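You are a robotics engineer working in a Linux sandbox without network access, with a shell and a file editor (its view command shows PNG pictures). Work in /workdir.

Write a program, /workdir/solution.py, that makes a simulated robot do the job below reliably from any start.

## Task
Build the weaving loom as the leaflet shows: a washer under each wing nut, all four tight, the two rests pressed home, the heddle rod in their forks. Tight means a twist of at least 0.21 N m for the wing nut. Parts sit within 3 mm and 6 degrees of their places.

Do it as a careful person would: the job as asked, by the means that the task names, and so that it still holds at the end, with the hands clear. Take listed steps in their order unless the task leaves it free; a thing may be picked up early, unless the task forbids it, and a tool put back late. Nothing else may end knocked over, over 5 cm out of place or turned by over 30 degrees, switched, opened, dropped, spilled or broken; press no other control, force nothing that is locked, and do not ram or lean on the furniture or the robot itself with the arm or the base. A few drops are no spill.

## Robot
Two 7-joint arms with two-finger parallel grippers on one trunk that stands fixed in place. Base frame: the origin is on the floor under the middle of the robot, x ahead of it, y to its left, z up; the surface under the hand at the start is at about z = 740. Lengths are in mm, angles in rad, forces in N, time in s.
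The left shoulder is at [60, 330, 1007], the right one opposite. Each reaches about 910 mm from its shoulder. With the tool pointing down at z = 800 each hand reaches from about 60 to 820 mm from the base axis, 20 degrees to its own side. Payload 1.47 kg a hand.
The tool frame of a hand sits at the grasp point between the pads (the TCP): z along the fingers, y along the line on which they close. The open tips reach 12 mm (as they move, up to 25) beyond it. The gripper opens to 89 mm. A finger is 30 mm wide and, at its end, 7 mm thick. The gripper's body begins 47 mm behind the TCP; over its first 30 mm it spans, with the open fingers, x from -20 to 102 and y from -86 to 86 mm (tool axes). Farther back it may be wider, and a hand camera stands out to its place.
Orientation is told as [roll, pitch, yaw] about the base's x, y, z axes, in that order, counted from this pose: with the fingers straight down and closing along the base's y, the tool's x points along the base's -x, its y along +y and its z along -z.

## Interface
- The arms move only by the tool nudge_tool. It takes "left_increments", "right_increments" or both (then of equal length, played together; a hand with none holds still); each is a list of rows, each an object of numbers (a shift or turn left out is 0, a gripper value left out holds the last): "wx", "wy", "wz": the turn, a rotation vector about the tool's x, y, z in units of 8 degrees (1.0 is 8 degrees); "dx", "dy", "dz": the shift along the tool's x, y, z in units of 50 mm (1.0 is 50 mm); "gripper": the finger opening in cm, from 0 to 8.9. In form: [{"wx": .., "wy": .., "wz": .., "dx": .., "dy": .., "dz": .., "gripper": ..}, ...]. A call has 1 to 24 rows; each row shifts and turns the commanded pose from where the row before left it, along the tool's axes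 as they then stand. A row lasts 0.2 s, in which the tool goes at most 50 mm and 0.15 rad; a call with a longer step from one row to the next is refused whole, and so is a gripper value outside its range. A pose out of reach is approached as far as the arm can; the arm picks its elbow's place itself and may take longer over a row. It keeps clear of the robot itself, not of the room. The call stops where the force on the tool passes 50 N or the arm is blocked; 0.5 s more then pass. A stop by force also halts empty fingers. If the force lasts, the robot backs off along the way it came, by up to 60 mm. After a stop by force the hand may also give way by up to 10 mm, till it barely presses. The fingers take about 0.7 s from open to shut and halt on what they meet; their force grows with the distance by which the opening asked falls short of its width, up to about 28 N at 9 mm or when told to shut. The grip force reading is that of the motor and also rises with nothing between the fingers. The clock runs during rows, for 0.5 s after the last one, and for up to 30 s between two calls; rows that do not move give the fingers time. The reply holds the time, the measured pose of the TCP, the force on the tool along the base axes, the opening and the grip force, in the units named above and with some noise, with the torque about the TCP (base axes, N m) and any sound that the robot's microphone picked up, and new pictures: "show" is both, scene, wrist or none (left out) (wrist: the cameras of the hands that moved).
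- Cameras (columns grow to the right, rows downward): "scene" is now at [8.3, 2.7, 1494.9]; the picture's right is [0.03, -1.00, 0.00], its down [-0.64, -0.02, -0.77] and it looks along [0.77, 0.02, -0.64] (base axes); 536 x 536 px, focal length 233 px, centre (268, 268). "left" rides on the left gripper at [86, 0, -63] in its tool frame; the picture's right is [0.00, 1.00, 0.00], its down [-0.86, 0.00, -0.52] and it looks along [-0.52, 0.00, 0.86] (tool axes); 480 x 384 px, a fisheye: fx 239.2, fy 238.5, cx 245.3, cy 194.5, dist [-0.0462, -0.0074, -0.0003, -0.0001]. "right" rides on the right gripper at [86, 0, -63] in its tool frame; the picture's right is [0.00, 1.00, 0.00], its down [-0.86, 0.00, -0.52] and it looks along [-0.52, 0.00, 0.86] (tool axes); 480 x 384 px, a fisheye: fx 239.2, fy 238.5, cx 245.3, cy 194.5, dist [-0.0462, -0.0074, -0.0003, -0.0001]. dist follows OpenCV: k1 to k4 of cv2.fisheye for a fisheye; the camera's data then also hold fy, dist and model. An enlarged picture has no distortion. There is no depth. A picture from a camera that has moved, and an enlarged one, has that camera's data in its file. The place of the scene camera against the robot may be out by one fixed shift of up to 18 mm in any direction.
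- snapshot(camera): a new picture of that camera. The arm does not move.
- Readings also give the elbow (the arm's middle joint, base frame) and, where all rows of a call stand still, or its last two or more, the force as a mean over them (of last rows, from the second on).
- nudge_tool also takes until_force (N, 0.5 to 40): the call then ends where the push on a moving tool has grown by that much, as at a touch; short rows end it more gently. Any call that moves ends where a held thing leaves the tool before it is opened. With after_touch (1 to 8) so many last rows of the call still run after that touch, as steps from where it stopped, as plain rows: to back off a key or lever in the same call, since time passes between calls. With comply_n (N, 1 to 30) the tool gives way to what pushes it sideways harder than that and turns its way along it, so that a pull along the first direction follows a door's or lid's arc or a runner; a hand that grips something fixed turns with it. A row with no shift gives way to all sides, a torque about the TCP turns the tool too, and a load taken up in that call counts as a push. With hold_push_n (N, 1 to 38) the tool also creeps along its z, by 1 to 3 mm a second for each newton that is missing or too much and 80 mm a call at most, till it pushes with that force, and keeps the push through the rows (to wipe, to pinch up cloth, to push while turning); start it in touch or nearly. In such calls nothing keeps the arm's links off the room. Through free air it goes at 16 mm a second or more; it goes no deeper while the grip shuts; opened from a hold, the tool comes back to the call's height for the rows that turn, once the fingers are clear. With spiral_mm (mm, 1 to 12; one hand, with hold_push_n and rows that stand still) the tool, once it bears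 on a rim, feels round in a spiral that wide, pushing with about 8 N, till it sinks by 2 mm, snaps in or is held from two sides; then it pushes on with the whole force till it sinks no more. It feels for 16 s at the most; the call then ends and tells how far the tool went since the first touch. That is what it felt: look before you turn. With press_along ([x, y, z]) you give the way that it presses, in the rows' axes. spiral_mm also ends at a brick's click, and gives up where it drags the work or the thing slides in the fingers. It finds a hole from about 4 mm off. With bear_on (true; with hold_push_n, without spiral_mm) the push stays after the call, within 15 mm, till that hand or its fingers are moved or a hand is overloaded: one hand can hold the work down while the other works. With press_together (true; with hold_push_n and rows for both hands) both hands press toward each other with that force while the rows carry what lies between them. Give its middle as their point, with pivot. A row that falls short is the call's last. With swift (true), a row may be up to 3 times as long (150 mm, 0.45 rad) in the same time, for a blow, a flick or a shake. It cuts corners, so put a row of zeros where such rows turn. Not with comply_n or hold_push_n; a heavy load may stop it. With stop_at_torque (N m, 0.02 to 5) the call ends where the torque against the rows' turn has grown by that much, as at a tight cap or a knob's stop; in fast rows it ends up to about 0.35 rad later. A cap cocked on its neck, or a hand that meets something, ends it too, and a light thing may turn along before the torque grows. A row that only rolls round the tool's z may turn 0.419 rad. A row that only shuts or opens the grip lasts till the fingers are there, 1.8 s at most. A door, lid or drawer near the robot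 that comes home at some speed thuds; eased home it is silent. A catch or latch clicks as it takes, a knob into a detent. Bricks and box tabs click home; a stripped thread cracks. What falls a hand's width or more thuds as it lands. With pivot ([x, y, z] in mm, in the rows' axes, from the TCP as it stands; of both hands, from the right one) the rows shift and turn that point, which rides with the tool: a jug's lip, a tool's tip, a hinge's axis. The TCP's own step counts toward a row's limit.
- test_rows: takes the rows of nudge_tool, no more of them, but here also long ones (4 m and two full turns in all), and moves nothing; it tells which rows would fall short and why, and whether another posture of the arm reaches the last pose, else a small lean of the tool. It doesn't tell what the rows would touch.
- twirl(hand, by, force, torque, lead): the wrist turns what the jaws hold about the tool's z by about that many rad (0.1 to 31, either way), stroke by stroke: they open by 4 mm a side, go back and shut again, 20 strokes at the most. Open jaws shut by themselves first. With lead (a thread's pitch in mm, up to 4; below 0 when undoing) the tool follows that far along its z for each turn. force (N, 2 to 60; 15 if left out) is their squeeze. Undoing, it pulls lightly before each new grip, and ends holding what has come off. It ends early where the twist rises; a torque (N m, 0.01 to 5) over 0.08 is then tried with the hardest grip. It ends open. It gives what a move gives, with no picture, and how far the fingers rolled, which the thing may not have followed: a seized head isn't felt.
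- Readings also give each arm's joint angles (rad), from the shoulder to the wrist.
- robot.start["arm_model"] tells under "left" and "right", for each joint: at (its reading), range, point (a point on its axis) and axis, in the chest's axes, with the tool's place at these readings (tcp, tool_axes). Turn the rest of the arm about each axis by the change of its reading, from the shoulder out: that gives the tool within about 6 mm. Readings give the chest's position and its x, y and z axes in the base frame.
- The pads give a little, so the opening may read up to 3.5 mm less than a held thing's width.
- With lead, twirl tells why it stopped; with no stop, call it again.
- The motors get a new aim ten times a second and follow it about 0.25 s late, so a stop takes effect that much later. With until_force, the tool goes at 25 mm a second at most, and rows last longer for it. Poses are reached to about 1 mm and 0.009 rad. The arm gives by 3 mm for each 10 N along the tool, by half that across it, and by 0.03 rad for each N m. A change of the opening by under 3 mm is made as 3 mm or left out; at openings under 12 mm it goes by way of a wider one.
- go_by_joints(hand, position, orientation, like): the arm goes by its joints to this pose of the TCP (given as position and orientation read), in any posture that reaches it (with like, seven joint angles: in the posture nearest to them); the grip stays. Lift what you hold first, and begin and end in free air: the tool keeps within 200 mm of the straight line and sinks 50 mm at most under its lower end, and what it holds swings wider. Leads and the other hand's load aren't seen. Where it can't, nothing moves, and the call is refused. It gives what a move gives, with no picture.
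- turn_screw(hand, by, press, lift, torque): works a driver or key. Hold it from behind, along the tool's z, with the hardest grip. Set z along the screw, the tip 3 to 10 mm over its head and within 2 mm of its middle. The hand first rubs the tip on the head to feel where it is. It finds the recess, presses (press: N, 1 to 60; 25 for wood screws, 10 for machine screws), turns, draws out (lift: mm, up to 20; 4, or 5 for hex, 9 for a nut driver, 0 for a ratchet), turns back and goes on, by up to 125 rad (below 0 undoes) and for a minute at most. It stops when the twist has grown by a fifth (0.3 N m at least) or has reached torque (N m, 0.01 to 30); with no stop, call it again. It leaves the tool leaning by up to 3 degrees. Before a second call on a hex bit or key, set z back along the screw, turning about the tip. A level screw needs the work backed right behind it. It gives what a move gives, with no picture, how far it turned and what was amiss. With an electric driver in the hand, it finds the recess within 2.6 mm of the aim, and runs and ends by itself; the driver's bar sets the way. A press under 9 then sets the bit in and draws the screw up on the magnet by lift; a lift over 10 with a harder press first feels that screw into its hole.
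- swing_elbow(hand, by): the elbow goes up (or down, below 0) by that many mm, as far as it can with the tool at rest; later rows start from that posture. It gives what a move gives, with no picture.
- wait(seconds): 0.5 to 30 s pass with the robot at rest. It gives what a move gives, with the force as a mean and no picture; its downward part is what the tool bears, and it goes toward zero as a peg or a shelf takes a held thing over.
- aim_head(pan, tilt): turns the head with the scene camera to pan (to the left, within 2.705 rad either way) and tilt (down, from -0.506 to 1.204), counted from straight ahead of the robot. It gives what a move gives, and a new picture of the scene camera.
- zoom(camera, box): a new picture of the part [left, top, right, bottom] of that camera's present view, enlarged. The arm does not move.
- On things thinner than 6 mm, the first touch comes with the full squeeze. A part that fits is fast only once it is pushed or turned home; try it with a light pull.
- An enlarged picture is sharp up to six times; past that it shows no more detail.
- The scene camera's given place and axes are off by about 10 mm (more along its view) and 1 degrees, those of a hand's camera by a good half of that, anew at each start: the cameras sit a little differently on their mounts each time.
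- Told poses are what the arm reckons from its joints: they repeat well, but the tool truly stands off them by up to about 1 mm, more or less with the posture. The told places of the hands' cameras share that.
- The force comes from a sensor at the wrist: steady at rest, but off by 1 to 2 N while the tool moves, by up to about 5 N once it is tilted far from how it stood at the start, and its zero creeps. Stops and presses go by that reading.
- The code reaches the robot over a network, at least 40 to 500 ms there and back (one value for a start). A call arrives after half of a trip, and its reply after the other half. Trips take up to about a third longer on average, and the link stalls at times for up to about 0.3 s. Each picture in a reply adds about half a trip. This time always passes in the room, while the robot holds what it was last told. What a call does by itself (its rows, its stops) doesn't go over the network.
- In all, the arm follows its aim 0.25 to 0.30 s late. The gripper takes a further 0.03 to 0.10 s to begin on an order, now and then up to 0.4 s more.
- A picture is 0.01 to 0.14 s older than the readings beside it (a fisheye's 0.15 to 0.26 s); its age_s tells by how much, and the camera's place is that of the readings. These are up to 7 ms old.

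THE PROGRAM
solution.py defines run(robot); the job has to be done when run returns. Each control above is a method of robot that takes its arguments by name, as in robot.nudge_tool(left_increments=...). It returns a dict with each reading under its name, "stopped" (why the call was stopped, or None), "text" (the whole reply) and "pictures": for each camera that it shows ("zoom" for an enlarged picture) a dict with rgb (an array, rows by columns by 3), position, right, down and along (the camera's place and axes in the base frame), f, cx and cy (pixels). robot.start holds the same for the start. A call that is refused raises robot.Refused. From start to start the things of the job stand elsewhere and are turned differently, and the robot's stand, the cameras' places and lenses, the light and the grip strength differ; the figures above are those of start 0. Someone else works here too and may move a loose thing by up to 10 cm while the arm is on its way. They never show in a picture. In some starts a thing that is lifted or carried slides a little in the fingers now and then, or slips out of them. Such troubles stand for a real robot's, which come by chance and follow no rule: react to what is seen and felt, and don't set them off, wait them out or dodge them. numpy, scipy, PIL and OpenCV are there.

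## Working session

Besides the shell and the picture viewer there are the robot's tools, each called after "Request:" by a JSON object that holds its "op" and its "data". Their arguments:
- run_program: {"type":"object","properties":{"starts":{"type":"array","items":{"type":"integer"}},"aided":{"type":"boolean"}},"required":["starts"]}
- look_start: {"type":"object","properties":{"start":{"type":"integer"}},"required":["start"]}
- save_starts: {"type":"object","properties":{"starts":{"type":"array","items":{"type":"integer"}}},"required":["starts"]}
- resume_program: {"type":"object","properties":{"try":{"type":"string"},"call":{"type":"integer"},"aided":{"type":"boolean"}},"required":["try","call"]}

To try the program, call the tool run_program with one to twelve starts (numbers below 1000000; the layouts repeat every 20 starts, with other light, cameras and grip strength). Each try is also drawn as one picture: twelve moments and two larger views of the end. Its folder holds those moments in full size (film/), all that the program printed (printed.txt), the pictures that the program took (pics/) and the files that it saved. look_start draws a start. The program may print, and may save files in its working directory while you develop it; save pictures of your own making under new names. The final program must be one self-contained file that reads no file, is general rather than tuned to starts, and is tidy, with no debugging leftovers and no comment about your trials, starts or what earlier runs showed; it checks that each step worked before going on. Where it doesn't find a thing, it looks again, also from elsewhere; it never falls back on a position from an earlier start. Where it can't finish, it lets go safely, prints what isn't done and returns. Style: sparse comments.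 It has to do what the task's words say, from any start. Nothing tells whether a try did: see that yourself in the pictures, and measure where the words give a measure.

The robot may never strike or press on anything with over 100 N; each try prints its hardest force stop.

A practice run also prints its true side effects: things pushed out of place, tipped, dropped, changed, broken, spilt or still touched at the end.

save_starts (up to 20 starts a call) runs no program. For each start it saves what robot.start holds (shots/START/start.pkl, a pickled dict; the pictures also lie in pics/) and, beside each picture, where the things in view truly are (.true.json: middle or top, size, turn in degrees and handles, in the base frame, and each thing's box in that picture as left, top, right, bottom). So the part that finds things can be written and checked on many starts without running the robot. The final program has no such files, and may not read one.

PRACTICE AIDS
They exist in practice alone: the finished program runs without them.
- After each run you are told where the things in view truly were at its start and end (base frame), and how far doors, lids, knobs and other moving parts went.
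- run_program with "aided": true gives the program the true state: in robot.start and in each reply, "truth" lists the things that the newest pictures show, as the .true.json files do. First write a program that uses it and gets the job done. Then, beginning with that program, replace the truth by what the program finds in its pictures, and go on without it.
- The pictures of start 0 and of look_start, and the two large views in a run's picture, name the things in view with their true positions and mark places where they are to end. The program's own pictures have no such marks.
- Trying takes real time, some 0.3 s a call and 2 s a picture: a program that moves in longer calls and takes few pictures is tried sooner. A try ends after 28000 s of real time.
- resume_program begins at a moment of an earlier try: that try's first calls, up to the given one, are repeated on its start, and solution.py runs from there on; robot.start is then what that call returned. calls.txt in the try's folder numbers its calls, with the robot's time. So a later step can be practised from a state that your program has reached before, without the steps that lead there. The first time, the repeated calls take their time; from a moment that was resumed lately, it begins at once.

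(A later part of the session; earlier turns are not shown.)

```bash
kill -- -$(cat /tmp/bash_jobs.1000/67533441e351/pid) 2>/dev/null; sleep 1; ps aux | grep -E 'dry|python' | grep -v grep | head; cd /workdir; ls; wc -l geom.py parts.py see.py bench.py hand.py plan.py work.py job.py prog.py dev.py dry.py; tail -n 20 tmp/dry/10.log | cut -c1-220
```

```text
agent    16880 99.2  0.0      0     0 ?        Z    01:30  10:00 [python3.13] <defunct>
__pycache__
bak_r1
bak_r2
base.py
bench.py
build.sh
cal1.py
cal2.py
cal3.py
cal4.py
cal5.py
dev.py
devfit.py
devview.py
dry.py
ed.py
ev
fing.py
fit_nut.py
fit_rest.py
geom.py
hand.py
job.py
kin.py
lf
lg
mk.sh
mont.py
old
old26
p_way.py
parts.py
pics
plan.py
prog.py
prog_r.py
prog_trials.py
prog_w.py
prog_x.py
prog_y.py
runs
see.py
shots
showlog.py
solution.py
start0
t_257.py
t_278.py
t_arm.py
t_aud.py
t_aud2.py
t_board.py
t_board2.py
t_cal.py
t_clasp.py
t_col.py
t_d.py
t_det.py
t_front.py
t_gauge.py
t_held.py
t_loc.py
t_mos.py
t_near.py
t_nut.py
t_pin.py
t_plan.py
t_prof.py
t_ref.py
t_refit.py
t_reg.py
t_rest.sh
t_roll.py
t_room.py
t_route.py
t_shear.py
t_show.py
t_sight.py
t_st.py
t_tab.py
t_wash.py
t_wash2.py
t_wash3.py
t_wash4.py
t_wash5.py
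t_wash6.py
t_way.py
tmp
work.py
   333 geom.py
   122 parts.py
   140 see.py
   266 bench.py
   363 hand.py
   340 plan.py
   384 work.py
   649 job.py
   100 prog.py
   191 dev.py
   126 dry.py
  3014 total
 176.1 #0 FLAT [539. 550. 749.]
 182.8 #0 flat [539.  550.  749.8]
 182.8 #0 edge_out <washer [539. 550. 749.] yaw 0.0 tilt 0.0>
 193.4 #0  lower -2.50 miss [0. 0.] F [0. 0. 0.] w 0.0
 206.4 #0  rub l [539.  550.  772.8] [-20.  50.   0.] [0.0, 0.0, 0.0]z-5.9 [0.0, 0.0, 0.0]z-11.7 [0.0, 0.0, 0.0]z-17.4 [0.0, 0.0, 0.0]z-23.1 [0.0, 0.0, 0.0]z-28.8 [0.0, 0.0, 0.0]z0.0 went [-20.  50.   0.]
 210.2 #0  flat [519.  600.  749.8]
 210.2 #0 edge_out <washer [519. 600. 749.] yaw 135.0 tilt 0.0>
 220.1 #0  lower -2.50 miss [0. 0.] F [0. 0. 0.] w 0.0
 229.3 #0  rub l [519.  600.  772.8] [-6.8  6.8  0. ] [0.0, 0.0, 0.0]z-6.0 [0.0, 0.0, 0.0]z-11.9 [0.0, 0.0, 0.0]z-17.8 [0.0, 0.0, 0.0]z-23.6 [0.0, 0.0, 0.0]z0.0 went [-6.8  6.8  0. ]
 233.1 #0  flat [512.2 606.8 749.8]
 235.1 #0 inspect v0 l <washer [512.2 606.8 749. ] yaw 135.0 tilt 0.0> d [0. 0. 0. 0. 0. 0.] met 0.00
 235.1 #0 clasp <[512. 607. 750.] left c1.2 w18+8 p0/r0->p0 [569. -75. 757.]>
 239.3 #0  lower -0.00 miss [0.05 0.02] F [0. 0. 0.] w 26.06
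 240.9 #0  grip 9.1 18.06
 243.1 #0 regard v0 l w 18.06 [11.5 -0.  21.8] yaw 180.0 tilt 180.0 d [-0. -0. -0.  0. -0. -0.] met 0.00
 243.1 #0 put <[512. 607. 795.] left c1.2 w18+8 p0/r0->p0 [569. -75. 757.]>
 248.5 #0  regard v0 l w 18.06 [11.5 -0.  21.8] yaw 180.0 tilt 180.0 d [ 0. -0.  0.  0. -0.  0.] met 0.00
 252.3 #0  lower -2.00 miss [ 0.06 -0.02] F [0. 0. 0.] w 18.06
 256.1 #0  inspect v0 l <washer [568.5 -75.  756. ] yaw -0.0 tilt 0.0> d [-0.6  0.   1.  -0.  -0.   0. ] met 0.00
 256.1 #0 edge_out <washer [749.  30. 749.] yaw 0.0 tilt 0.0>
```

```bash
cd /workdir; cat work.py
```

```text
from plan import *

AROUND_NUT, DRAG_N = 42, 12


def righted(thing):
    """Its pose once it has rocked onto its foot."""
    rim = frame(p=thing.points[thing.points[:, 2].argmin()])
    rock = turn(unit(np.cross(thing.T[:3, 2], UP)) * np.arccos(min(thing.T[2, 2], 1)))
    return rim @ frame(rock) @ inv(rim) @ thing.T


class Worker:
    """Finds, takes and puts down things with either hand."""

    def __init__(self, robot):
        self.robot, self.state = robot, dict(robot.start)
        self.hands = [Hand(robot, self.state, name) for name in ('left', 'right')]
        self.busy = list(self.hands)
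        self.bench = self.planner = self.carry = None
        self.surveys, self.strictness = 0, 1.0

    def park(self, hand):
        hand.travel(frame(pointing(0, 0.1), [380, 520 * hand.side, 980]), self.bench.wall if self.bench else np.inf)

    def go(self, hand, goal, **how):
        for other in self.busy:
            if other is not hand:
                self.park(other)
        self.busy = [hand]
        try:
            hand.travel(goal, self.bench.wall, **how)
        except Refusal:
            if hand.load:
                self.planner.failed.append((hand, self.carry.goal @ inv(self.carry.grasp)))
            raise

    def prepare(self):
        try:
            self.bench = Bench([View(picture) for picture in self.state['pictures'].values()])
        except Trouble:
            views = []
            for hand in self.hands:
                hand.travel(frame(pointing(0, 0.2), [480, 280 * hand.side, 1080]))
                views.append(hand.view(self.robot.snapshot(camera=hand.name)['pictures'][hand.name]))
            self.bench = Bench(views)
        self.planner = Planner(self.bench, self.hands)
        for hand in self.hands:
            hand.study_fingers()
        self.busy, views = [], []
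        for hand in self.hands:
            middle = apply(self.bench.board, [-70, 330 * hand.side, 0])
            self.go(hand, hand.above(hand.eye_pose(middle, 2.2 * hand.side, 200), 0), opening=89)
            side = [hand.look(middle + [x, 0, 0], 130) for x in (-40, 160)]
            tiles = self.overview(hand, 0)
            board = refine(side + tiles, BOARD, self.bench.board, [20, 20, 0, 0, 0, 3], 25, step=12)[0]
            hand.fix, self.bench.holders.T, _ = hand.fit_mount(hand.fix, 5, [side, tiles], board)
            hand.cast = self.bench.cast(tiles)
            for view in tiles:
                view.T, view.cast = view.told @ hand.fix, hand.cast
            views += tiles
        self.take_stock(views)

    def overview(self, hand, variant):
        """Enlarged pictures of the hand's half of the table; each variant is taken from another place."""
        x, y, yaw = ((-130, 250, 0), (-180, 150, 0.7), (-150, 330, -0.7))[variant % 3]
        place = apply(self.bench.board, [x, y * hand.side, 310])
        self.go(hand, hand.above(frame(pointing(yaw * hand.side, 0.2), place), 0), opening=89)
        return [hand.look(apply(self.bench.board, [x, y * hand.side, 0]), 125 + 35 * abs(yaw))
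                for x in (-290, -70, 110) for y in (110, 330, 520)]

    def survey(self):
        self.surveys += 1
        self.take_stock([view for hand in self.hands for view in self.overview(hand, self.surveys)])

    def take_stock(self, views):
        bench = self.bench
        bench.things = [t for t in bench.things if t.built]
        for kind in (rail, beam, rod, nut, rest, washer):
            bench.search(views, kind, kind.count - len(bench.all(kind)), bench.board[:2, 3] - [420, 560], (600, 1170))

    def pictures_of(self, hand, thing):
        if thing.kind.radius < 60:
            return [hand.look(thing.points, 9)]
        along = thing.kind.points[:, 0]
        return [hand.look(thing.points[s * along > 20], 8) for s in (1, -1)]

    def inspect(self, hand, thing):
        """Measures where a loose thing lies from where the hand is."""
        bench, views = self.bench, self.pictures_of(hand, thing)
        if thing.kind in LYING:
            found, sure = bench.best_pose(views, thing.kind, thing.middle, [thing], guesses=[thing.T])
            T, good = found.T, sure > (0.25 if same_turn(found.T[:3, :3], thing.T[:3, :3], 0.15) else 0.4) * self.strictness
        else:
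            T, met = bench.close_pose(views, thing)
            good = met > 0.55 * self.strictness
        if not good:
            raise Lost(f'a {thing.kind.name} is not where it was')
        thing.T, thing.studied = T, True

    def stand_over(self, point, height):
        """Brings a hand's camera so high over the point, and gives that hand."""
        stands = [(min(hand.arm.slack(T), 60) + 20 * (hand in self.busy) - 18 * abs(yaw), hand, hand.above(T, 0))
                  for hand, yaw in product(self.hands, both(0.7, 1.4, 2.1)) for T in [hand.eye_pose(point + 25 * rz(yaw) @ X, yaw, height)]]
        for _, hand, stand in sorted(stands, key=lambda s: -s[0]):
            if hand.arm.posture(stand) is not None:
                break
        self.go(hand, stand, opening=89)
        return hand

    def study(self, thing):
        """Looks closely, from two sides, at a small thing and those of its kind next to it."""
        bench, kind = self.bench, thing.kind
        group = [t for t in bench.all(kind, built=False) if not t.studied and np.linalg.norm(t.middle - thing.middle) < 2 * kind.radius]
        points = np.vstack([t.points for t in group])
        hand = self.stand_over(points.mean(0), 160)
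        views = [hand.look(points, 0.6 * kind.radius)]
        aside = max((hand.aim @ frame(p=70 * s * Y) for s in (1, -1)), key=hand.arm.slack)
        hand.insist(hand.move(hand.above(aside, 0), pause=2))
        views.append(hand.look(points, 0.6 * kind.radius))
        bench.things = [t for t in bench.things if t not in group]
        found = bench.search(views, kind, len(group), points.min(0)[:2] - 15, np.ptp(points, axis=0)[:2] + 30)
        for t in found:
            guesses = [old.T for old in (t, *group) if np.linalg.norm(old.middle - t.middle) < kind.radius]
            better, sure = bench.best_pose(views, kind, t.middle, [t], guesses=guesses)
            t.T, t.studied = better.T, sure > 0.25 * self.strictness
        if sum(t.studied for t in found) < len(group):
            raise Lost(f'a {kind.name} is not where it was')

    def regard(self, hand):
        """Measures how the load sits in the hand."""
        thing, views = hand.load, self.pictures_of(hand, hand.load)
        thing.T = views[0].tool @ hand.grasp
        T, met = self.bench.held_pose(views, thing, hand.opening < 5)
        if met < 0.55 * self.strictness:
            raise Lost(f'the {thing.kind.name} is not to be seen in the hand')
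        thing.T, hand.grasp = T, inv(views[0].tool) @ T

    def lower(self, hand, goal, beyond=0.0, force=3.5):
        """Goes down to the pose, slowly at last, and stops at a touch; tells how far above the pose it ends."""
        end = shifted(hand.aim, goal[:3, 3] - hand.pose[:3, 3])
        slow = lifted(end, min(4, hand.aim[2, 3] - end[2, 3]))
        hand.follow(hand.way(hand.aim, slow, 10) + hand.way(slow, lifted(end, -beyond), 1), until_force=force)
        return hand.pose[2, 3] - goal[2, 3]

    def ease_in(self, hand, goal, short, force):
        """Lowers the load to the pose, feeling around where it bears on a rim; tells whether it ends less than so short."""
        axes, centre = heading(hand.aim[:3, 0]), apply(goal, hand.grasp[:3, 3])
        ways = [np.r_[s * axes[:, k], 0, 0, 0] for k in (0, 1) for s in (1, -1, 0)]
        ways += [np.r_[0, 0, 0, 0, 0, 2 * s] for s in (1, -1, 0) if hand.load.kind is rest]
        for width in (0, 1.5, 2.5):
            if width:
                pressed = frame(p=-centre) @ lifted(hand.aim, -1.0)
                poses = [nudged(frame(p=centre), width * way) @ pressed for way in ways]
                hand.move(*(T for T in poses for _ in range(2)), until_force=15)
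            if self.lower(hand, goal, 0.5, force) < short:
                return True
        return False

    def caught(self, hand):
        """Lifts the load a little; where the frame comes up with it, sets it down again and tells so."""
        start = hand.pose
        hand.move(lifted(hand.aim, 8), step=2, pause=6)
        if hand.borne[2] > -0.6:
            return False
        self.lower(hand, start, 1.0)
        return True

    def snagged(self, hand):
        """Whether the load hangs on what is built."""
        near = self.bench.near(hand.load.middle, 30, [self.bench.holders])
        return hand.load.kind in LYING and any(t.built for t in near) and self.caught(hand)

    def line_up(self, hand, goal, height, within=0.35, **how):
        """Goes to that height straight above the pose, exactly; with a load it stops at a touch."""
        over = lifted(goal, height)
        hand.insist(hand.move(over, pause=1, **(dict(step=10, until_force=6) if hand.load else how)))
        hand.settle(over, within, hand.load.kind.radius if hand.load else 30)

    def rise(self, hand, height):
        goal = hand.above(hand.aim, height)
        for _ in range(4):
            first = lifted(hand.aim, min(10, height))
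            stopped = hand.follow(hand.way(hand.aim, first, 4) + hand.way(first, goal, 20), pause=2)
            if not stopped:
                break
        hand.insist(stopped)

    def approach(self, carry):
        """Looks at the thing from above its grip; gives the same carry for where it truly lies, if there is one."""
        hand, thing = carry.hand, carry.thing
        self.go(hand, hand.above(carry.tool, 70 if thing.kind.radius > 60 else 42), opening=carry.opening)
        self.inspect(hand, thing)
        exact = self.planner.carries(thing, thing.T, either_way(carry.goal), [carry.grip], [hand], carry.cost + 3)
        if exact and angle_of(exact.tool[:3, :3].T @ carry.tool[:3, :3]) < 0.4 and np.linalg.norm((exact.tool - carry.tool)[:3, 3]) < 60:
            return exact
        self.planner.failed.append((hand, carry.tool))
        return None

    def clasp(self, carry):
        """Goes down around the thing and grips it; tells whether that worked."""
        hand, grip = carry.hand, carry.grip
        self.line_up(hand, carry.tool, 35, openings={0: carry.opening})
        tips = apply(carry.tool, grip.lows)
        grounded = (tips[:, 2] - self.bench.ground(tips, 1.5)).min() < 0.8
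        for other in self.bench.near(carry.thing.middle, carry.thing.kind.radius + 5):
            other.studied &= other.gap(carry.thing.points).min() > 4
        height = self.lower(hand, carry.tool, 2.0 * grounded)
        if height < 2.5:
            if grounded and height < 0.5:
                hand.shift(1.5 * UP, pause=1)
            if grip is OVER_EDGE:
                hand.shift(6 * unit((carry.thing.middle - hand.pose[:3, 3]) * [1, 1, 0]), step=0.7, until_force=3)
            hand.grip(max(grip.width - 9, 0))
            if max(grip.width - 4, 1.5) < hand.opening < grip.width + 2:
                self.carry = carry
                hand.load, hand.grasp = carry.thing, inv(hand.pose) @ carry.tool @ carry.grasp
                hand.grasp[1, 3] = carry.grasp[1, 3]
                return True
            hand.grip(carry.opening)
        self.planner.failed.append((hand, carry.tool))
        self.rise(hand, 45)
        return False

    def take(self, carry):
        """Lifts the thing; gives the carry as it turned out, or None if the grip failed."""
        carry = self.approach(carry)
        if not (carry and self.clasp(carry)):
            return None
        if self.snagged(carry.hand):
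            self.let_go(carry.hand, carry.opening)
            raise Lost(f'a {carry.thing.kind.name} is fast on the frame')
        self.rise(carry.hand, 45)
        self.regard(carry.hand)
        return carry

    def let_go(self, hand, opening, height=50):
        hand.load = None
        hand.grip(opening)
        self.rise(hand, height)

    def put(self, carry, within=0.8):
        """Sets the load down at the carry's goal and sees how it lies."""
        hand, thing = carry.hand, carry.thing
        planned = carry.goal @ inv(carry.grasp)
        self.go(hand, hand.above(planned, 35))
        self.regard(hand)
        tool = carry.goal @ inv(hand.grasp)
        if thing.kind in LYING:
            held, within = planned @ hand.grasp, 3
            tool = shifted(planned, (self.planner.laid(thing.kind, held[:3, :3], apply(carry.goal, thing.kind.middle)) - held)[:3, 3])
        self.line_up(hand, tool, 10, within)
        beyond = 0.7 if thing.kind is nut else 2.0
        if self.lower(hand, tool, beyond) > 6 and self.lower(hand, tool, beyond, 7) > (9 if thing.kind in LYING else 6):
            raise Trouble(f'something is in the way of the {thing.kind.name}')
        self.let_go(hand, carry.release)
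        if thing.kind is nut and thing.T[2, 2] > 0.6:
            thing.T = righted(thing)
        try:
            self.inspect(hand, thing)
        except Lost:
            if thing.kind not in LYING:
                raise
            thing.studied = False

    def put_back(self, hand):
        """Sets the load down where it was taken, or failing that where it is."""
        try:
            if self.snagged(hand):
                self.let_go(hand, self.carry.opening)
            elif hand.pose[2, 3] > self.carry.tool[2, 3] + 3:
                self.go(hand, hand.above(self.carry.tool, 45))
                hand.insist(hand.move(lifted(self.carry.tool, 30)))
        except Trouble as trouble:
            print(trouble)
        if hand.load:
            P = hand.load.points
            self.lower(hand, lifted(hand.pose, -(P[:, 2] - self.bench.ground(P)).min()), 2.0)
            self.let_go(hand, self.carry.opening)

    def lay_over(self, carry):
        if carry := self.take(carry):
            self.put(carry)

    def put_aside(self, thing):
        self.put(self.fetch(thing.kind, self.planner.resting_goals(thing), suits=lambda t: t is thing))

    def make_room(self, things):
        """Moves one of the things, none of which can be gripped as needed, into the open, or moves what hems them in."""
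        planner = self.planner
        carry = things[0].kind is nut and planner.cheapest(things, lambda thing: planner.level_goals(), [NUT_ENDS], 8)
        for distance in (45, 90):
            stroke = None if carry or distance < 90 or things[0].kind is washer else planner.push(things)
            for kind in LYING:
                if not carry and not (stroke and stroke[0] < -2.5):
                    near = self.loose(kind, lambda t: t not in things and min(t.gap(thing.middle)[0] for thing in things) < distance)
                    carry = planner.cheapest(near, planner.resting_goals, GRIPS[kind])
        if carry:
            return self.lay_over(carry)
        if stroke is None:
            raise Trouble(f'there is no way to take a {things[0].kind.name}')
        self.push(*stroke[1:])

    def edge_out(self, thing):
        """Draws a washer that lies flat toward a corner of the board, or else an edge, over which its rim can be pinched."""
        planner, board = self.planner, self.bench.board
        if abs(thing.T[2, 3] - BOARD_Z) < 3:
            self.drag(thing, planner.drags_to_corner(thing))
            thing.T = frame(board[:3, :3] @ heading(np.sign(apply(inv(board), thing.middle))), thing.T[:3, 3])
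        elif carry := planner.cheapest([thing], planner.resting_goals, [OVER_EDGE]):
            self.lay_over(carry)
        else:
            self.drag(thing, planner.drags_to_edge(thing))

    def find_flat(self, hand, thing):
        """Measures where a flat washer lies against the edges around it."""
        bench, view = self.bench, hand.look(thing.middle, 40)
        bench.measure_edges(view, thing)
        bench.things.remove(thing)
        found = bench.search([view], washer, 1, thing.middle[:2] - 35, (70, 70))
        if not found:
            raise Lost('a washer is not where it was')
        bench.things[-1] = thing
        thing.T, thing.studied = frame(thing.T[:3, :3], found[0].T[:3, 3]), True

    def drag(self, thing, ways):
        stroke = self.planner.drag(thing, ways)
        if stroke is None:
            raise Trouble('a washer lies flat and cannot be brought to an edge')
        hand, tool, d, length = stroke
        thing.T = frame(heading(d), thing.T[:3, 3])
        if length < 0.5:
            return
        self.go(hand, hand.above(tool, 45), opening=0)
        self.line_up(hand, tool, 8, 0.5)
        hand.rest()
        hand.in_air = hand.felt
        if self.lower(hand, tool, 2.5, 2.5) < 2.5:
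            hand.rub(DRAG_N, length * d)
            thing.T = shifted(thing.T, length * d)
        else:
            self.planner.failed.append((hand, tool))
        self.rise(hand, 50)
        hand.grip(AROUND_NUT)
        self.find_flat(hand, thing)

    def push(self, thing, hand, touch, d, length):
        start = shifted(touch, -5 * d)
        self.go(hand, hand.above(start, 45), opening=0)
        self.line_up(hand, start, 40, 0.6)
        self.planner.failed.append((hand, start))
        if self.lower(hand, start, force=2.5) < 2:
            hand.shift((length - (hand.pose - touch)[:3, 3] @ d) * d, step=4, until_force=10)
            thing.T = shifted(thing.T, max((hand.pose - touch)[:3, 3] @ d, 0) * d)
            hand.shift(-4 * d)
        self.rise(hand, 45)
        for other in self.bench.near(thing.middle, 50):
            other.studied = False

    def loose(self, kind, suits=lambda thing: True):
        """The loose things of a kind; those that may lie in any way have been looked at closely."""
        while kind in LYING and any(not t.studied for t in self.bench.all(kind, built=False)):
            self.study(next(t for t in self.bench.all(kind, built=False) if not t.studied))
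        return [t for t in self.bench.all(kind, built=False) if suits(t)]

    def fetch(self, kind, goals, grips=None, suits=lambda thing: True):
        """Ends with a thing of the kind in a hand, in a grip that suits one of the (cost, pose) goals."""
        for _ in range(10):
            things = self.loose(kind, suits)
            if not things:
                raise Lost(f'a {kind.name} is missing')
            carry, final = self.planner.first_carry(things, goals, grips or GRIPS[kind])
            if carry is None:
                flat = [t for t in things if kind is washer and abs(t.T[2, 3] - BOARD_Z - STRIP_H) > 3]
                if flat and not flat[0].studied:
                    self.find_flat(self.stand_over(flat[0].middle, 140), flat[0])
                self.edge_out(flat[0]) if flat else self.make_room(things)
                continue
            carry = self.take(carry)
            if carry and final:
                return carry
            if carry:
                self.put(carry)
        raise Trouble(f'a {kind.name} could not be taken')
```

```bash
cd /workdir; cat plan.py
```

```text
from hand import *
from collections import Counter, namedtuple
from itertools import islice, product

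PAD_HALF, PAD_INSET = 14.5, 1.4
INSIDE_EDGE, INSIDE_CORNER = 1.3, 3.2
Carry = namedtuple('Carry', 'cost thing hand grip tool opening grasp goal release')


def both(*values):
    return (0.0,) + tuple(s * v for v in values for s in (1, -1))


def either_way(T):
    return [(0.0, T), (0.0, T @ HALF)]


def frames(R, places):
    T = np.tile(frame(R), (len(places), 1, 1))
    T[:, :3, 3] = places
    return T


def distance(boxes, P):
    """The least distance, along an axis, of these points from these boxes."""
    return min([np.maximum(b[:, 0] - P, P - b[:, 1]).max(1).min() for b in boxes]) if len(P) else np.inf


class Grip:
    """A way to hold a kind: the pads close along axis on an anchor, which lies one of these margins inside them."""

    def __init__(self, axis, width, anchors, margins, pitches=(0.0,), rolls=(0.0,), floor=1.5, cost=0.0, slack=14, aside=None):
        self.axis, self.width, self.floor, self.slack = axis, width, floor, slack
        self.anchors = np.array(anchors, float)
        self.turns = [(turn([0, p, 0]), turn([r, 0, 0]), cost + 1.6 * abs(p) + 8 * abs(r)) for p, r in product(pitches, rolls)]
        seats = np.array([(x, m) for m in margins for x in aside or both(7.0, PAD_HALF - m)])
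        self.seats = np.c_[seats[:, 0], np.zeros(len(seats)), tip_depth(width) - PAD_INSET - seats[:, 1]]
        self.seat_costs = 2 * (1 - seats[:, 1] / margins[0]) ** 2 + 0.6 * (seats[:, 0] / 12) ** 4
        tips = np.vstack([p[p[:, 2] > 0] for p in finger_parts(width)[:2]])
        tips = np.vstack([tips[np.abs(tips[:, 1]) > width / 2 + 3], box(range(-9, 10, 3), both(width / 2 + 4)[1:], [tip_depth(width)]),
                          box((-PAD_HALF, PAD_HALF), both(width / 2 + 1.7)[1:], [tip_depth(width) - 2.5])])
        body = np.vstack([box(*b) for b in hand_boxes(width + slack)[:4]])
        self.lows = np.vstack([tips, body])
        self.heights = np.r_[np.full(len(tips), floor), np.full(len(body), 5.0)]

    def poses(self, T):
        """Costs, tool poses, and those poses square to the thing, as it sits once the pads have closed."""
        anchors = apply(T, self.anchors)[:, None]
        costs = (np.linalg.norm(self.anchors - self.anchors[0], axis=1)[:, None] / 40 + self.seat_costs).ravel()
        for sign, (pitch, roll, cost) in product((1, -1), self.turns):
            y = sign * T[:3, :3] @ self.axis
            z = unit(y[2] * y - UP)
            square = np.stack([np.cross(y, z), y, z], 1) @ pitch
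            if abs(y[2]) < 0.7 and abs((square @ roll)[2, 1]) < 0.6:
                yield (costs + cost,) + tuple(frames(R, (anchors - self.seats @ R.T).reshape(-1, 3)) for R in (square @ roll, square))


def bar_grip(width, height, margins):
    return Grip(Y, width, [(x, 0, height) for x in both(25, 50, 70)], margins, both(0.15, 0.3, 0.45), both(0.1, 0.2, 0.3))


LEANS = both(0.15, 0.3, 0.45, 0.6, 0.75, 0.9, 1.05, 1.17)
NUT_WINGS = Grip(Y, 2.5, [(0, 0, 14.5)], [3.8])
NUT_ENDS = Grip(UP, nut.size[2], [nut.middle], [5, 3.5, 2.5], both(0.2), both(0.15, 0.3, 0.45), floor=0.3)
OVER_EDGE = Grip(Y, 16, [(0, 0, 0.8)], [3.0], aside=(21.0,), slack=16)
GRIPS = {
    rail: [bar_grip(32, 10, [5.5, 3, 1])],
    beam: [bar_grip(30, 8, [4.5, 2, 0.5])],
    rod: [bar_grip(22, 0, [6.5, 4.5, 3])],
    washer: [Grip(Y, 18.06, [(0, 0, 0.8)], [3.0, 2.3], both(0.12, 0.25, 0.38, 0.5))],
    nut: [Grip(X, 31.8, [(0, 0, NUT_TIP)], [4, 3, 2.5, 2.1, 1.7], LEANS, both(0.1, 0.2), floor=-0.2, slack=9)],
    rest: [Grip(X, 40, [(0, 0, z) for z in (24, 16, 31)], [7, 5, 4, 3], LEANS, both(0.15), floor=0.8),
           Grip(Y, 16, [(0, 0, 17)], [7, 4], LEANS, cost=0.3),
           Grip(UP, 50, [(0, 0, 13)], [5, 3], both(0.2), cost=3.0)],
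}
LYING = {nut: turn([np.radians(116), 0, 0]), rest: turn([np.pi / 2, 0, 0])}


class Planner:
    def __init__(self, bench, hands):
        self.bench, self.hands = bench, hands
        self.failed = []

    def clear_of_room(self, grip, tools):
        clear = (tools[:, 2, 2] < -0.22) & ((tools[:, 2, :3] @ grip.lows.T - grip.heights).min(1) + tools[:, 2, 3] >= TABLE_Z - 9 * (grip is OVER_EDGE))
        P = grip.lows @ tools[clear, :3, :3].transpose(0, 2, 1) + tools[clear, None, :3, 3]
        clear[clear] = ((P[..., 2] - self.bench.ground(P, 1.5) >= grip.heights) & (P[..., 0] < self.bench.wall)).all(1)
        return clear

    def crowding(self, grip, tool, own, others):
        """A cost for how little room the hand has there, and the opening that suits it; None if it has no room."""
        back = inv(tool)
        own, others = apply(back, own), apply(back, others)
        others = others[(np.abs(others - [35, 0, -50]) < [80, 90, 110]).all(1)]
        for slack, cost in ((grip.slack, 0.0), (8, 0.3), (5.5, 1.0)):
            boxes = hand_boxes(grip.width + slack)
            fingers = boxes[[5, 6, 8, 9]]
            fingers[0, 1, 0], fingers[2, 1, 1] = grip.width / 2, -grip.width / 2
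            fingers[[0, 2], 2, 1] = tip_depth(grip.width)
            near = min(distance(fingers, others), distance(boxes[[0, 1, 2, 3, 4, 7, 10]], np.vstack([own, others])) - 3)
            if near > (3.0 if slack > 6 else 0.8):
                return cost + 0.3 * max(3 - near, 0), grip.width + slack
        return None

    def strain(self, hand, tool, load=None):
        """A cost for how hard the pose is on the arm; None if it is out of reach or the arm would touch something."""
        cramped = tool[0, 3] < 315 and tool[2, 2] < -0.85
        q = hand.arm.posture(tool, -40 * cramped) if hand.arm.slack(tool) > 7 else None
        if q is None:
            return None
        centres, radii = hand.arm.balls(q)
        centres += tool[:3, 3] - hand.arm.forward(q)[0][:3, 3]
        room = min((centres[:, 2] - radii - self.bench.ground(centres, 40)).min(), (self.bench.wall - centres[:, 0] - radii).min())
        low = centres[:, 2] - radii < SWING_Z
        if low.any():
            room = min([room] + [(t.gap(centres[low]) - radii[low]).min() for t in self.bench.things if t is not load]
                       + [(600 + centres[low, 1] - self.bench.board[1, 3] - radii[low]).min()])
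        if room < 12:
            return None
        tried = sum(h is hand and angle_of(T[:3, :3].T @ tool[:3, :3]) < 0.2 and np.linalg.norm((T - tool)[:3, 3]) < 15 for h, T in self.failed)
        return (max(25 - hand.arm.slack(tool), 0) / 25 + max(abs(q[6]) - 2.4, 0) + max(30 - room, 0) / 30
                + 1.5 * ramp(-q[5], 0.4, 0.8) + 0.05 * np.abs(q - LIKED).sum() + 1.2 * tried + cramped)

    def surroundings(self, thing, place):
        rim = apply(self.bench.board, RIM) if self.bench.ground(place) < BOARD_Z else np.zeros((1, 3))
        return np.vstack([t.points for t in self.bench.near(place, 260, [thing])] + [rim])

    def carries(self, thing, T, goals, grips, hands=None, limit=np.inf):
        """The cheapest way to take the thing at T and bring it to one of the (cost, pose) goals with one grip."""
        picks = []
        for grip in grips if goals else ():
            for costs, tools, squares in grip.poses(T):
                picks += [(costs[k], grip, tools[k], squares[k]) for k in np.flatnonzero(self.clear_of_room(grip, tools))]
        points = thing.kind.points[::3]
        others = self.surroundings(thing, T[:3, 3])
        goal_costs, poses = np.array([g[0] for g in goals]), np.array([g[1] for g in goals])
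        around, best = {}, None
        for cost, grip, tool, square in sorted(picks, key=lambda p: p[0]):
            if cost + goal_costs.min() >= limit - 0.5:
                break
            ends = poses @ inv(T) @ square
            end_costs = goal_costs + 0.5 * np.arccos(np.clip(-ends[:, 2, 2], -1, 1))
            ks = np.flatnonzero(self.clear_of_room(grip, ends) & (cost + end_costs < limit))
            room = self.crowding(grip, tool, apply(T, points), others) if len(ks) else None
            for hand in (hands or self.hands) if room else ():
                near = ks[hand.arm.slack(ends[ks]) > 7]
                strain = self.strain(hand, tool) if len(near) else None
                if strain is None:
                    continue
                there = inv(hand.aim) @ tool
                so_far = cost + room[0] + strain + 0.5 * (angle_of(there[:3, :3]) > 0.3 or np.linalg.norm(there[:3, 3]) > 120)
                for k in near[np.argsort(end_costs[near])]:
                    if so_far + end_costs[k] >= limit - 0.2:
                        break
                    strain = self.strain(hand, ends[k], thing)
                    if strain is not None and so_far + end_costs[k] + strain < limit:
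                        if k not in around:
                            around[k] = self.surroundings(thing, poses[k][:3, 3])
                        release = self.crowding(grip, ends[k], apply(poses[k], points), around[k])
                        total = so_far + end_costs[k] + strain + release[0] if release else np.inf
                        if total < limit:
                            best, limit = Carry(total, thing, hand, grip, tool, room[1], inv(square) @ T, poses[k], release[1]), total
        return best

    def laid(self, kind, R, place):
        """The pose with these axes that has the middle over the place and the lowest point on the ground."""
        T = frame(R, np.r_[place[:2], 0] - R @ kind.middle)
        return lifted(T, self.bench.ground(place) - apply(T, kind.shape.V)[:, 2].min())

    def free_places(self, count, thing=None):
        """Bare places on the table before the board, the handiest first."""
        long = thing is not None and thing.kind.radius > 60
        places = apply(self.bench.board, grid([-235, -275, -315, -355], np.arange(-400, 401, 50.0), 0).reshape(-1, 3))
        reach = np.linspace(-1, 1, 15)[:, None] * Y * (thing.kind.radius if long else 30)
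        others = [t for t in self.bench.things if t is not thing or not long]
        handy = [440, thing.middle[1] if long else 0]
        free = []
        for p in sorted(places, key=lambda p: np.linalg.norm(p[:2] - handy)):
            if (len(free) < count and p[0] > 310 and all(np.linalg.norm(p - other) > 70 for other in free)
                    and min(t.gap(p + reach).min() for t in others) > (45 if long else 60)):
                free.append(p)
        return free

    def resting_poses(self, thing, count):
        """Poses on bare places in which the thing lies steadily."""
        if thing.kind is washer:
            places = [apply(self.bench.board, [x, STRIP_Y, STRIP_H]) for x in np.arange(-120, 61, 30.0)]
            return [frame(self.bench.board[:3, :3], p) for p in places
                    if np.linalg.norm(thing.middle - p) > 20 and all(t.gap(p)[0] > 18 for t in self.bench.all(washer) if t is not thing)]
        if thing.kind in LYING:
            turns = [rz(a) @ LYING[thing.kind] for a in np.arange(8) * np.pi / 4]
        else:
            turns = [rz(np.pi / 2)]
        return [self.laid(thing.kind, R, p) for p in self.free_places(count, thing) for R in turns]

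    def resting_goals(self, thing):
        return [goal for T in self.resting_poses(thing, 3) for goal in either_way(T)]

    def level_goals(self):
        """Poses on a bare place in which a wing nut lies on its side."""
        return [(0.0, self.laid(nut, rz(yaw) @ turn([s * np.pi / 2, 0, 0]), p)) for p in self.free_places(2)
                for yaw in np.arange(8) * np.pi / 4 for s in (1, -1)]

    def upright_goals(self):
        """Poses on a bare place from which a wing nut that is let go comes to stand on its foot."""
        return [(2 * tilt ** 2, self.laid(nut, rz(yaw) @ turn([tilt, 0, 0]), p)) for p in self.free_places(5)
                for yaw in np.arange(12) * np.pi / 6 for tilt in both(0.3, 0.45, 0.56, 0.65, 0.72)]

    def cheapest(self, things, goals_of, grips, limit=np.inf):
        best = None
        for thing in things:
            best = self.carries(thing, thing.T, goals_of(thing), grips, limit=best.cost if best else limit) or best
        return best

    def first_carry(self, things, goals, grips):
        """A carry of one of the things to a goal, else to a place from which one is possible; and whether it is the former."""
        def stops(thing):
            found = []
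            for T in self.resting_poses(thing, 3):
                onward = self.carries(thing, T, goals, grips, limit=7) if len(found) < 12 else None
                found += [(onward.cost + 1.5, T @ way) for way in (np.eye(4), HALF)] if onward else []
            return found

        direct = self.cheapest(things, lambda thing: goals, grips, 9)
        if direct and direct.cost < 5.5:
            return direct, True
        stop = self.cheapest(things, stops, GRIPS[things[0].kind], direct.cost if direct else 14)
        return (stop, False) if stop else (direct, True)

    def has_room(self, thing, T):
        """Whether the hand could come straight down around the thing at T."""
        grip, own, others = GRIPS[thing.kind][0], apply(T, thing.kind.points[::3]), self.surroundings(thing, T[:3, 3])
        return any(self.crowding(grip, tool, own, others) for _, tools, _ in islice(grip.poses(T), 1)
                   for tool in tools[self.clear_of_room(grip, tools)])

    def slides(self, thing):
        """Cost, direction and length of the slides that would bring the thing into the open."""
        points, others = thing.points[::3], self.bench.near(thing.middle, 110, [thing])
        on_table = self.bench.ground(thing.middle) < BOARD_Z

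        def outside(P):
            return (np.abs(apply(inv(self.bench.board), P)[:, :2]) - [180, 440]).max(1)

        def gap(P):
            return min([t.gap(P).min() for t in others] + [outside(P).min() if on_table else 25, 25])

        for yaw, length in product(np.arange(16) * np.pi / 8, (20, 40, 60)):
            d = rz(yaw) @ X
            gaps, after = [gap(points + s * d) for s in np.linspace(0, length, 7)], points + length * d
            settled = outside(after).min() > 20 or not on_table and outside(after).max() < -5
            if min(gaps) > min(gaps[0], 1) - 1.5 and after[:, 0].max() < self.bench.wall - 40 and settled:
                ends = (self.laid(thing.kind, rz(a) @ thing.T[:3, :3], thing.middle + length * d) for a in both(0.5))
                yield length / (80 if on_table else 40) + d[0] * length / 60 - gaps[-1] / 10 - 1.5 * sum(self.has_room(thing, T) for T in ends), d, length

    def push(self, things):
        """The best stroke by which the shut fingers push a thing: its cost, thing, hand, first touch, direction and length."""
        boxes, sole, best = hand_boxes(0), box((-16, 16), (-7, 7), (0,)), None
        slides = [(*slide, thing) for thing in things for slide in self.slides(thing)]
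        for (cost, d, length, thing), quarter, aside in product(sorted(slides, key=lambda s: s[0]), range(4), both(5, 10)):
            cost += abs(aside) / (20, 10)[quarter % 2 == 0] + 0.3 * (quarter % 2 == 0)
            if best and cost > best[0] - 0.3:
                continue
            R, points = pointing(np.arctan2(d[1], d[0]) + quarter * np.pi / 2), thing.points[::3]
            line = thing.middle + aside * np.cross(UP, d) + np.arange(-70, length + 1, 2.0)[:, None] * d
            floor = self.bench.ground((line[15:, None] + sole @ R.T).reshape(-1, 3), 2).max()
            tools = frames(R, line * [1, 1, 0] + (floor + 0.8 + tip_depth(0)) * UP)
            gaps = np.array([distance(boxes, apply(inv(T), points)) for T in tools[:36]])
            k = (gaps < 0).argmax()
            touch = shifted(tools[k - 1], gaps[k - 1] * d)
            for strain, hand in self.strokes(thing, shifted(touch, -5 * d), d, length + 5, floor + 0.5) if k >= 3 else ():
                if best is None or cost + strain < best[0]:
                    best = cost + strain, thing, hand, touch, d, length
        return best

    def strokes(self, thing, start, d, length, floor):
        """The strain for each hand that can go so far with shut fingers, clear of all that stands higher than the floor."""
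        others = self.surroundings(thing, thing.middle + length / 2 * d)
        stroke = [shifted(start, s * d) for s in np.linspace(0, length, int(abs(length) / 8) + 2)]
        if min(distance(hand_boxes(0), apply(inv(T), others[others[:, 2] > floor])) for T in stroke) >= 2:
            for hand in self.hands:
                strains = [self.strain(hand, T) for T in (stroke[0], stroke[-1])]
                if None not in strains:
                    yield max(strains), hand

    def drags_to_corner(self, thing):
        """Cost, direction and length of the first drags that lead a flat washer to a near corner of the board."""
        board, here = self.bench.board, thing.middle
        for side in (1, -1):
            way = apply(board, [INSIDE_CORNER - 180, side * (440 - INSIDE_CORNER), 0])[:2] - here[:2]
            if np.linalg.norm(way) < 22:
                return [(0, unit([*way, 0]), np.linalg.norm(way))]
        others = cKDTree(np.vstack([t.points for t in self.bench.things if t is not thing])[:, :2])
        P = apply(board, grid(np.arange(-170, 171, 5.0), np.arange(-430, 431, 5.0), 0))[..., :2]
        toll, far = 5 + 10 * (24 - others.query(P)[0]).clip(0), np.full(P.shape[:2], 1e5)
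        far[0, [0, -1]] = 0
        for _ in range(300):
            far = np.minimum(far, cv2.erode(far, np.ones((3, 3), np.uint8)) + toll)
        now = far.flat[np.linalg.norm(P - here[:2], axis=-1).argmin()]
        room, ways = min(others.query(here[:2])[0] - 1, 19), []
        for end, left in zip(P[::4, ::4].reshape(-1, 2), far[::4, ::4].ravel()):
            length = np.linalg.norm(end - here[:2])
            if 8 < length < 220 and left < now - 8 and others.query(np.linspace(here[:2], end, 60))[0].min() > room:
                ways.append(((left + length / 4) / 60, unit([*(end - here[:2]), 0]), length))
        return ways

    def drags_to_edge(self, thing):
        """Cost, direction and length of the first drags that lead a flat washer to overhang the edge of what it lies on."""
        def free(start, d, first, last, half):
            lane = np.vstack([grid(np.arange(first, last, 4.0), np.linspace(-half, half, 7), z).reshape(-1, 3) for z in (2, 28)])
            return not self.bench.solid(start + lane @ heading(d).T, [thing]).any()

        def borne(start, d):
            return steps[self.bench.solid(start - 2.5 * UP + steps[:, None] * d, [thing]).argmin()]

        steps = np.r_[np.arange(0, 30, 0.2), np.arange(30, 1200, 3)]
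        ways = [heading(self.bench.bearer(thing).T[:3, 0]) @ rz(k * np.pi / 4) @ X for k in range(8)]
        for e, first in [(X, 0)] + list(product(ways, (25, 60, 110, 180))):
            start = thing.middle + first * e
            if first and (start[0] < 340 or 0 < borne(thing.middle, e) < first + 8 or not free(thing.middle, e, 8, first + 18, 10)):
                continue
            for d in ways[::2]:
                edge = borne(start, d)
                pinch = frame(pointing(np.arctan2(-d[1], -d[0])), start + (edge + 18) * d + 21 * UP)
                if (edge and free(start, d, 8, edge, 10 if first else 8) and free(start, d, edge - 5, edge + 40, 30)
                        and any(self.strain(hand, pinch) is not None for hand in self.hands)):
                    length = edge - INSIDE_EDGE if edge < 22 else min(edge - 12, 200)
                    yield ((first + edge) / 100 + 1, e, first) if first else (edge / 100, d, length)

    def drag(self, thing, ways):
        """The best of these drags under the shut finger tips: its hand, first pose, direction and length."""
        best, least = None, np.inf
        seats = [(0, 0), (8, 0), (-8, 0), (0, 6.5), (0, -6.5)]
        for (cost, d, length), quarter, seat in product(sorted(ways, key=lambda way: way[0]), (2, 0, 1, 3), seats):
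            cost += 0.5 * any(seat) + 0.2 * (quarter % 2)
            R = pointing(np.arctan2(d[1], d[0]) + quarter * np.pi / 2)
            tool = frame(R, thing.middle + R @ [*seat, -WASHER_H / 2 - tip_depth(0)])
            for strain, hand in self.strokes(thing, tool, d, length, thing.middle[2] + 1) if cost < least - 0.1 else ():
                if cost + strain / 4 < least:
                    best, least = (hand, tool, d, length), cost + strain / 4
        return best
```

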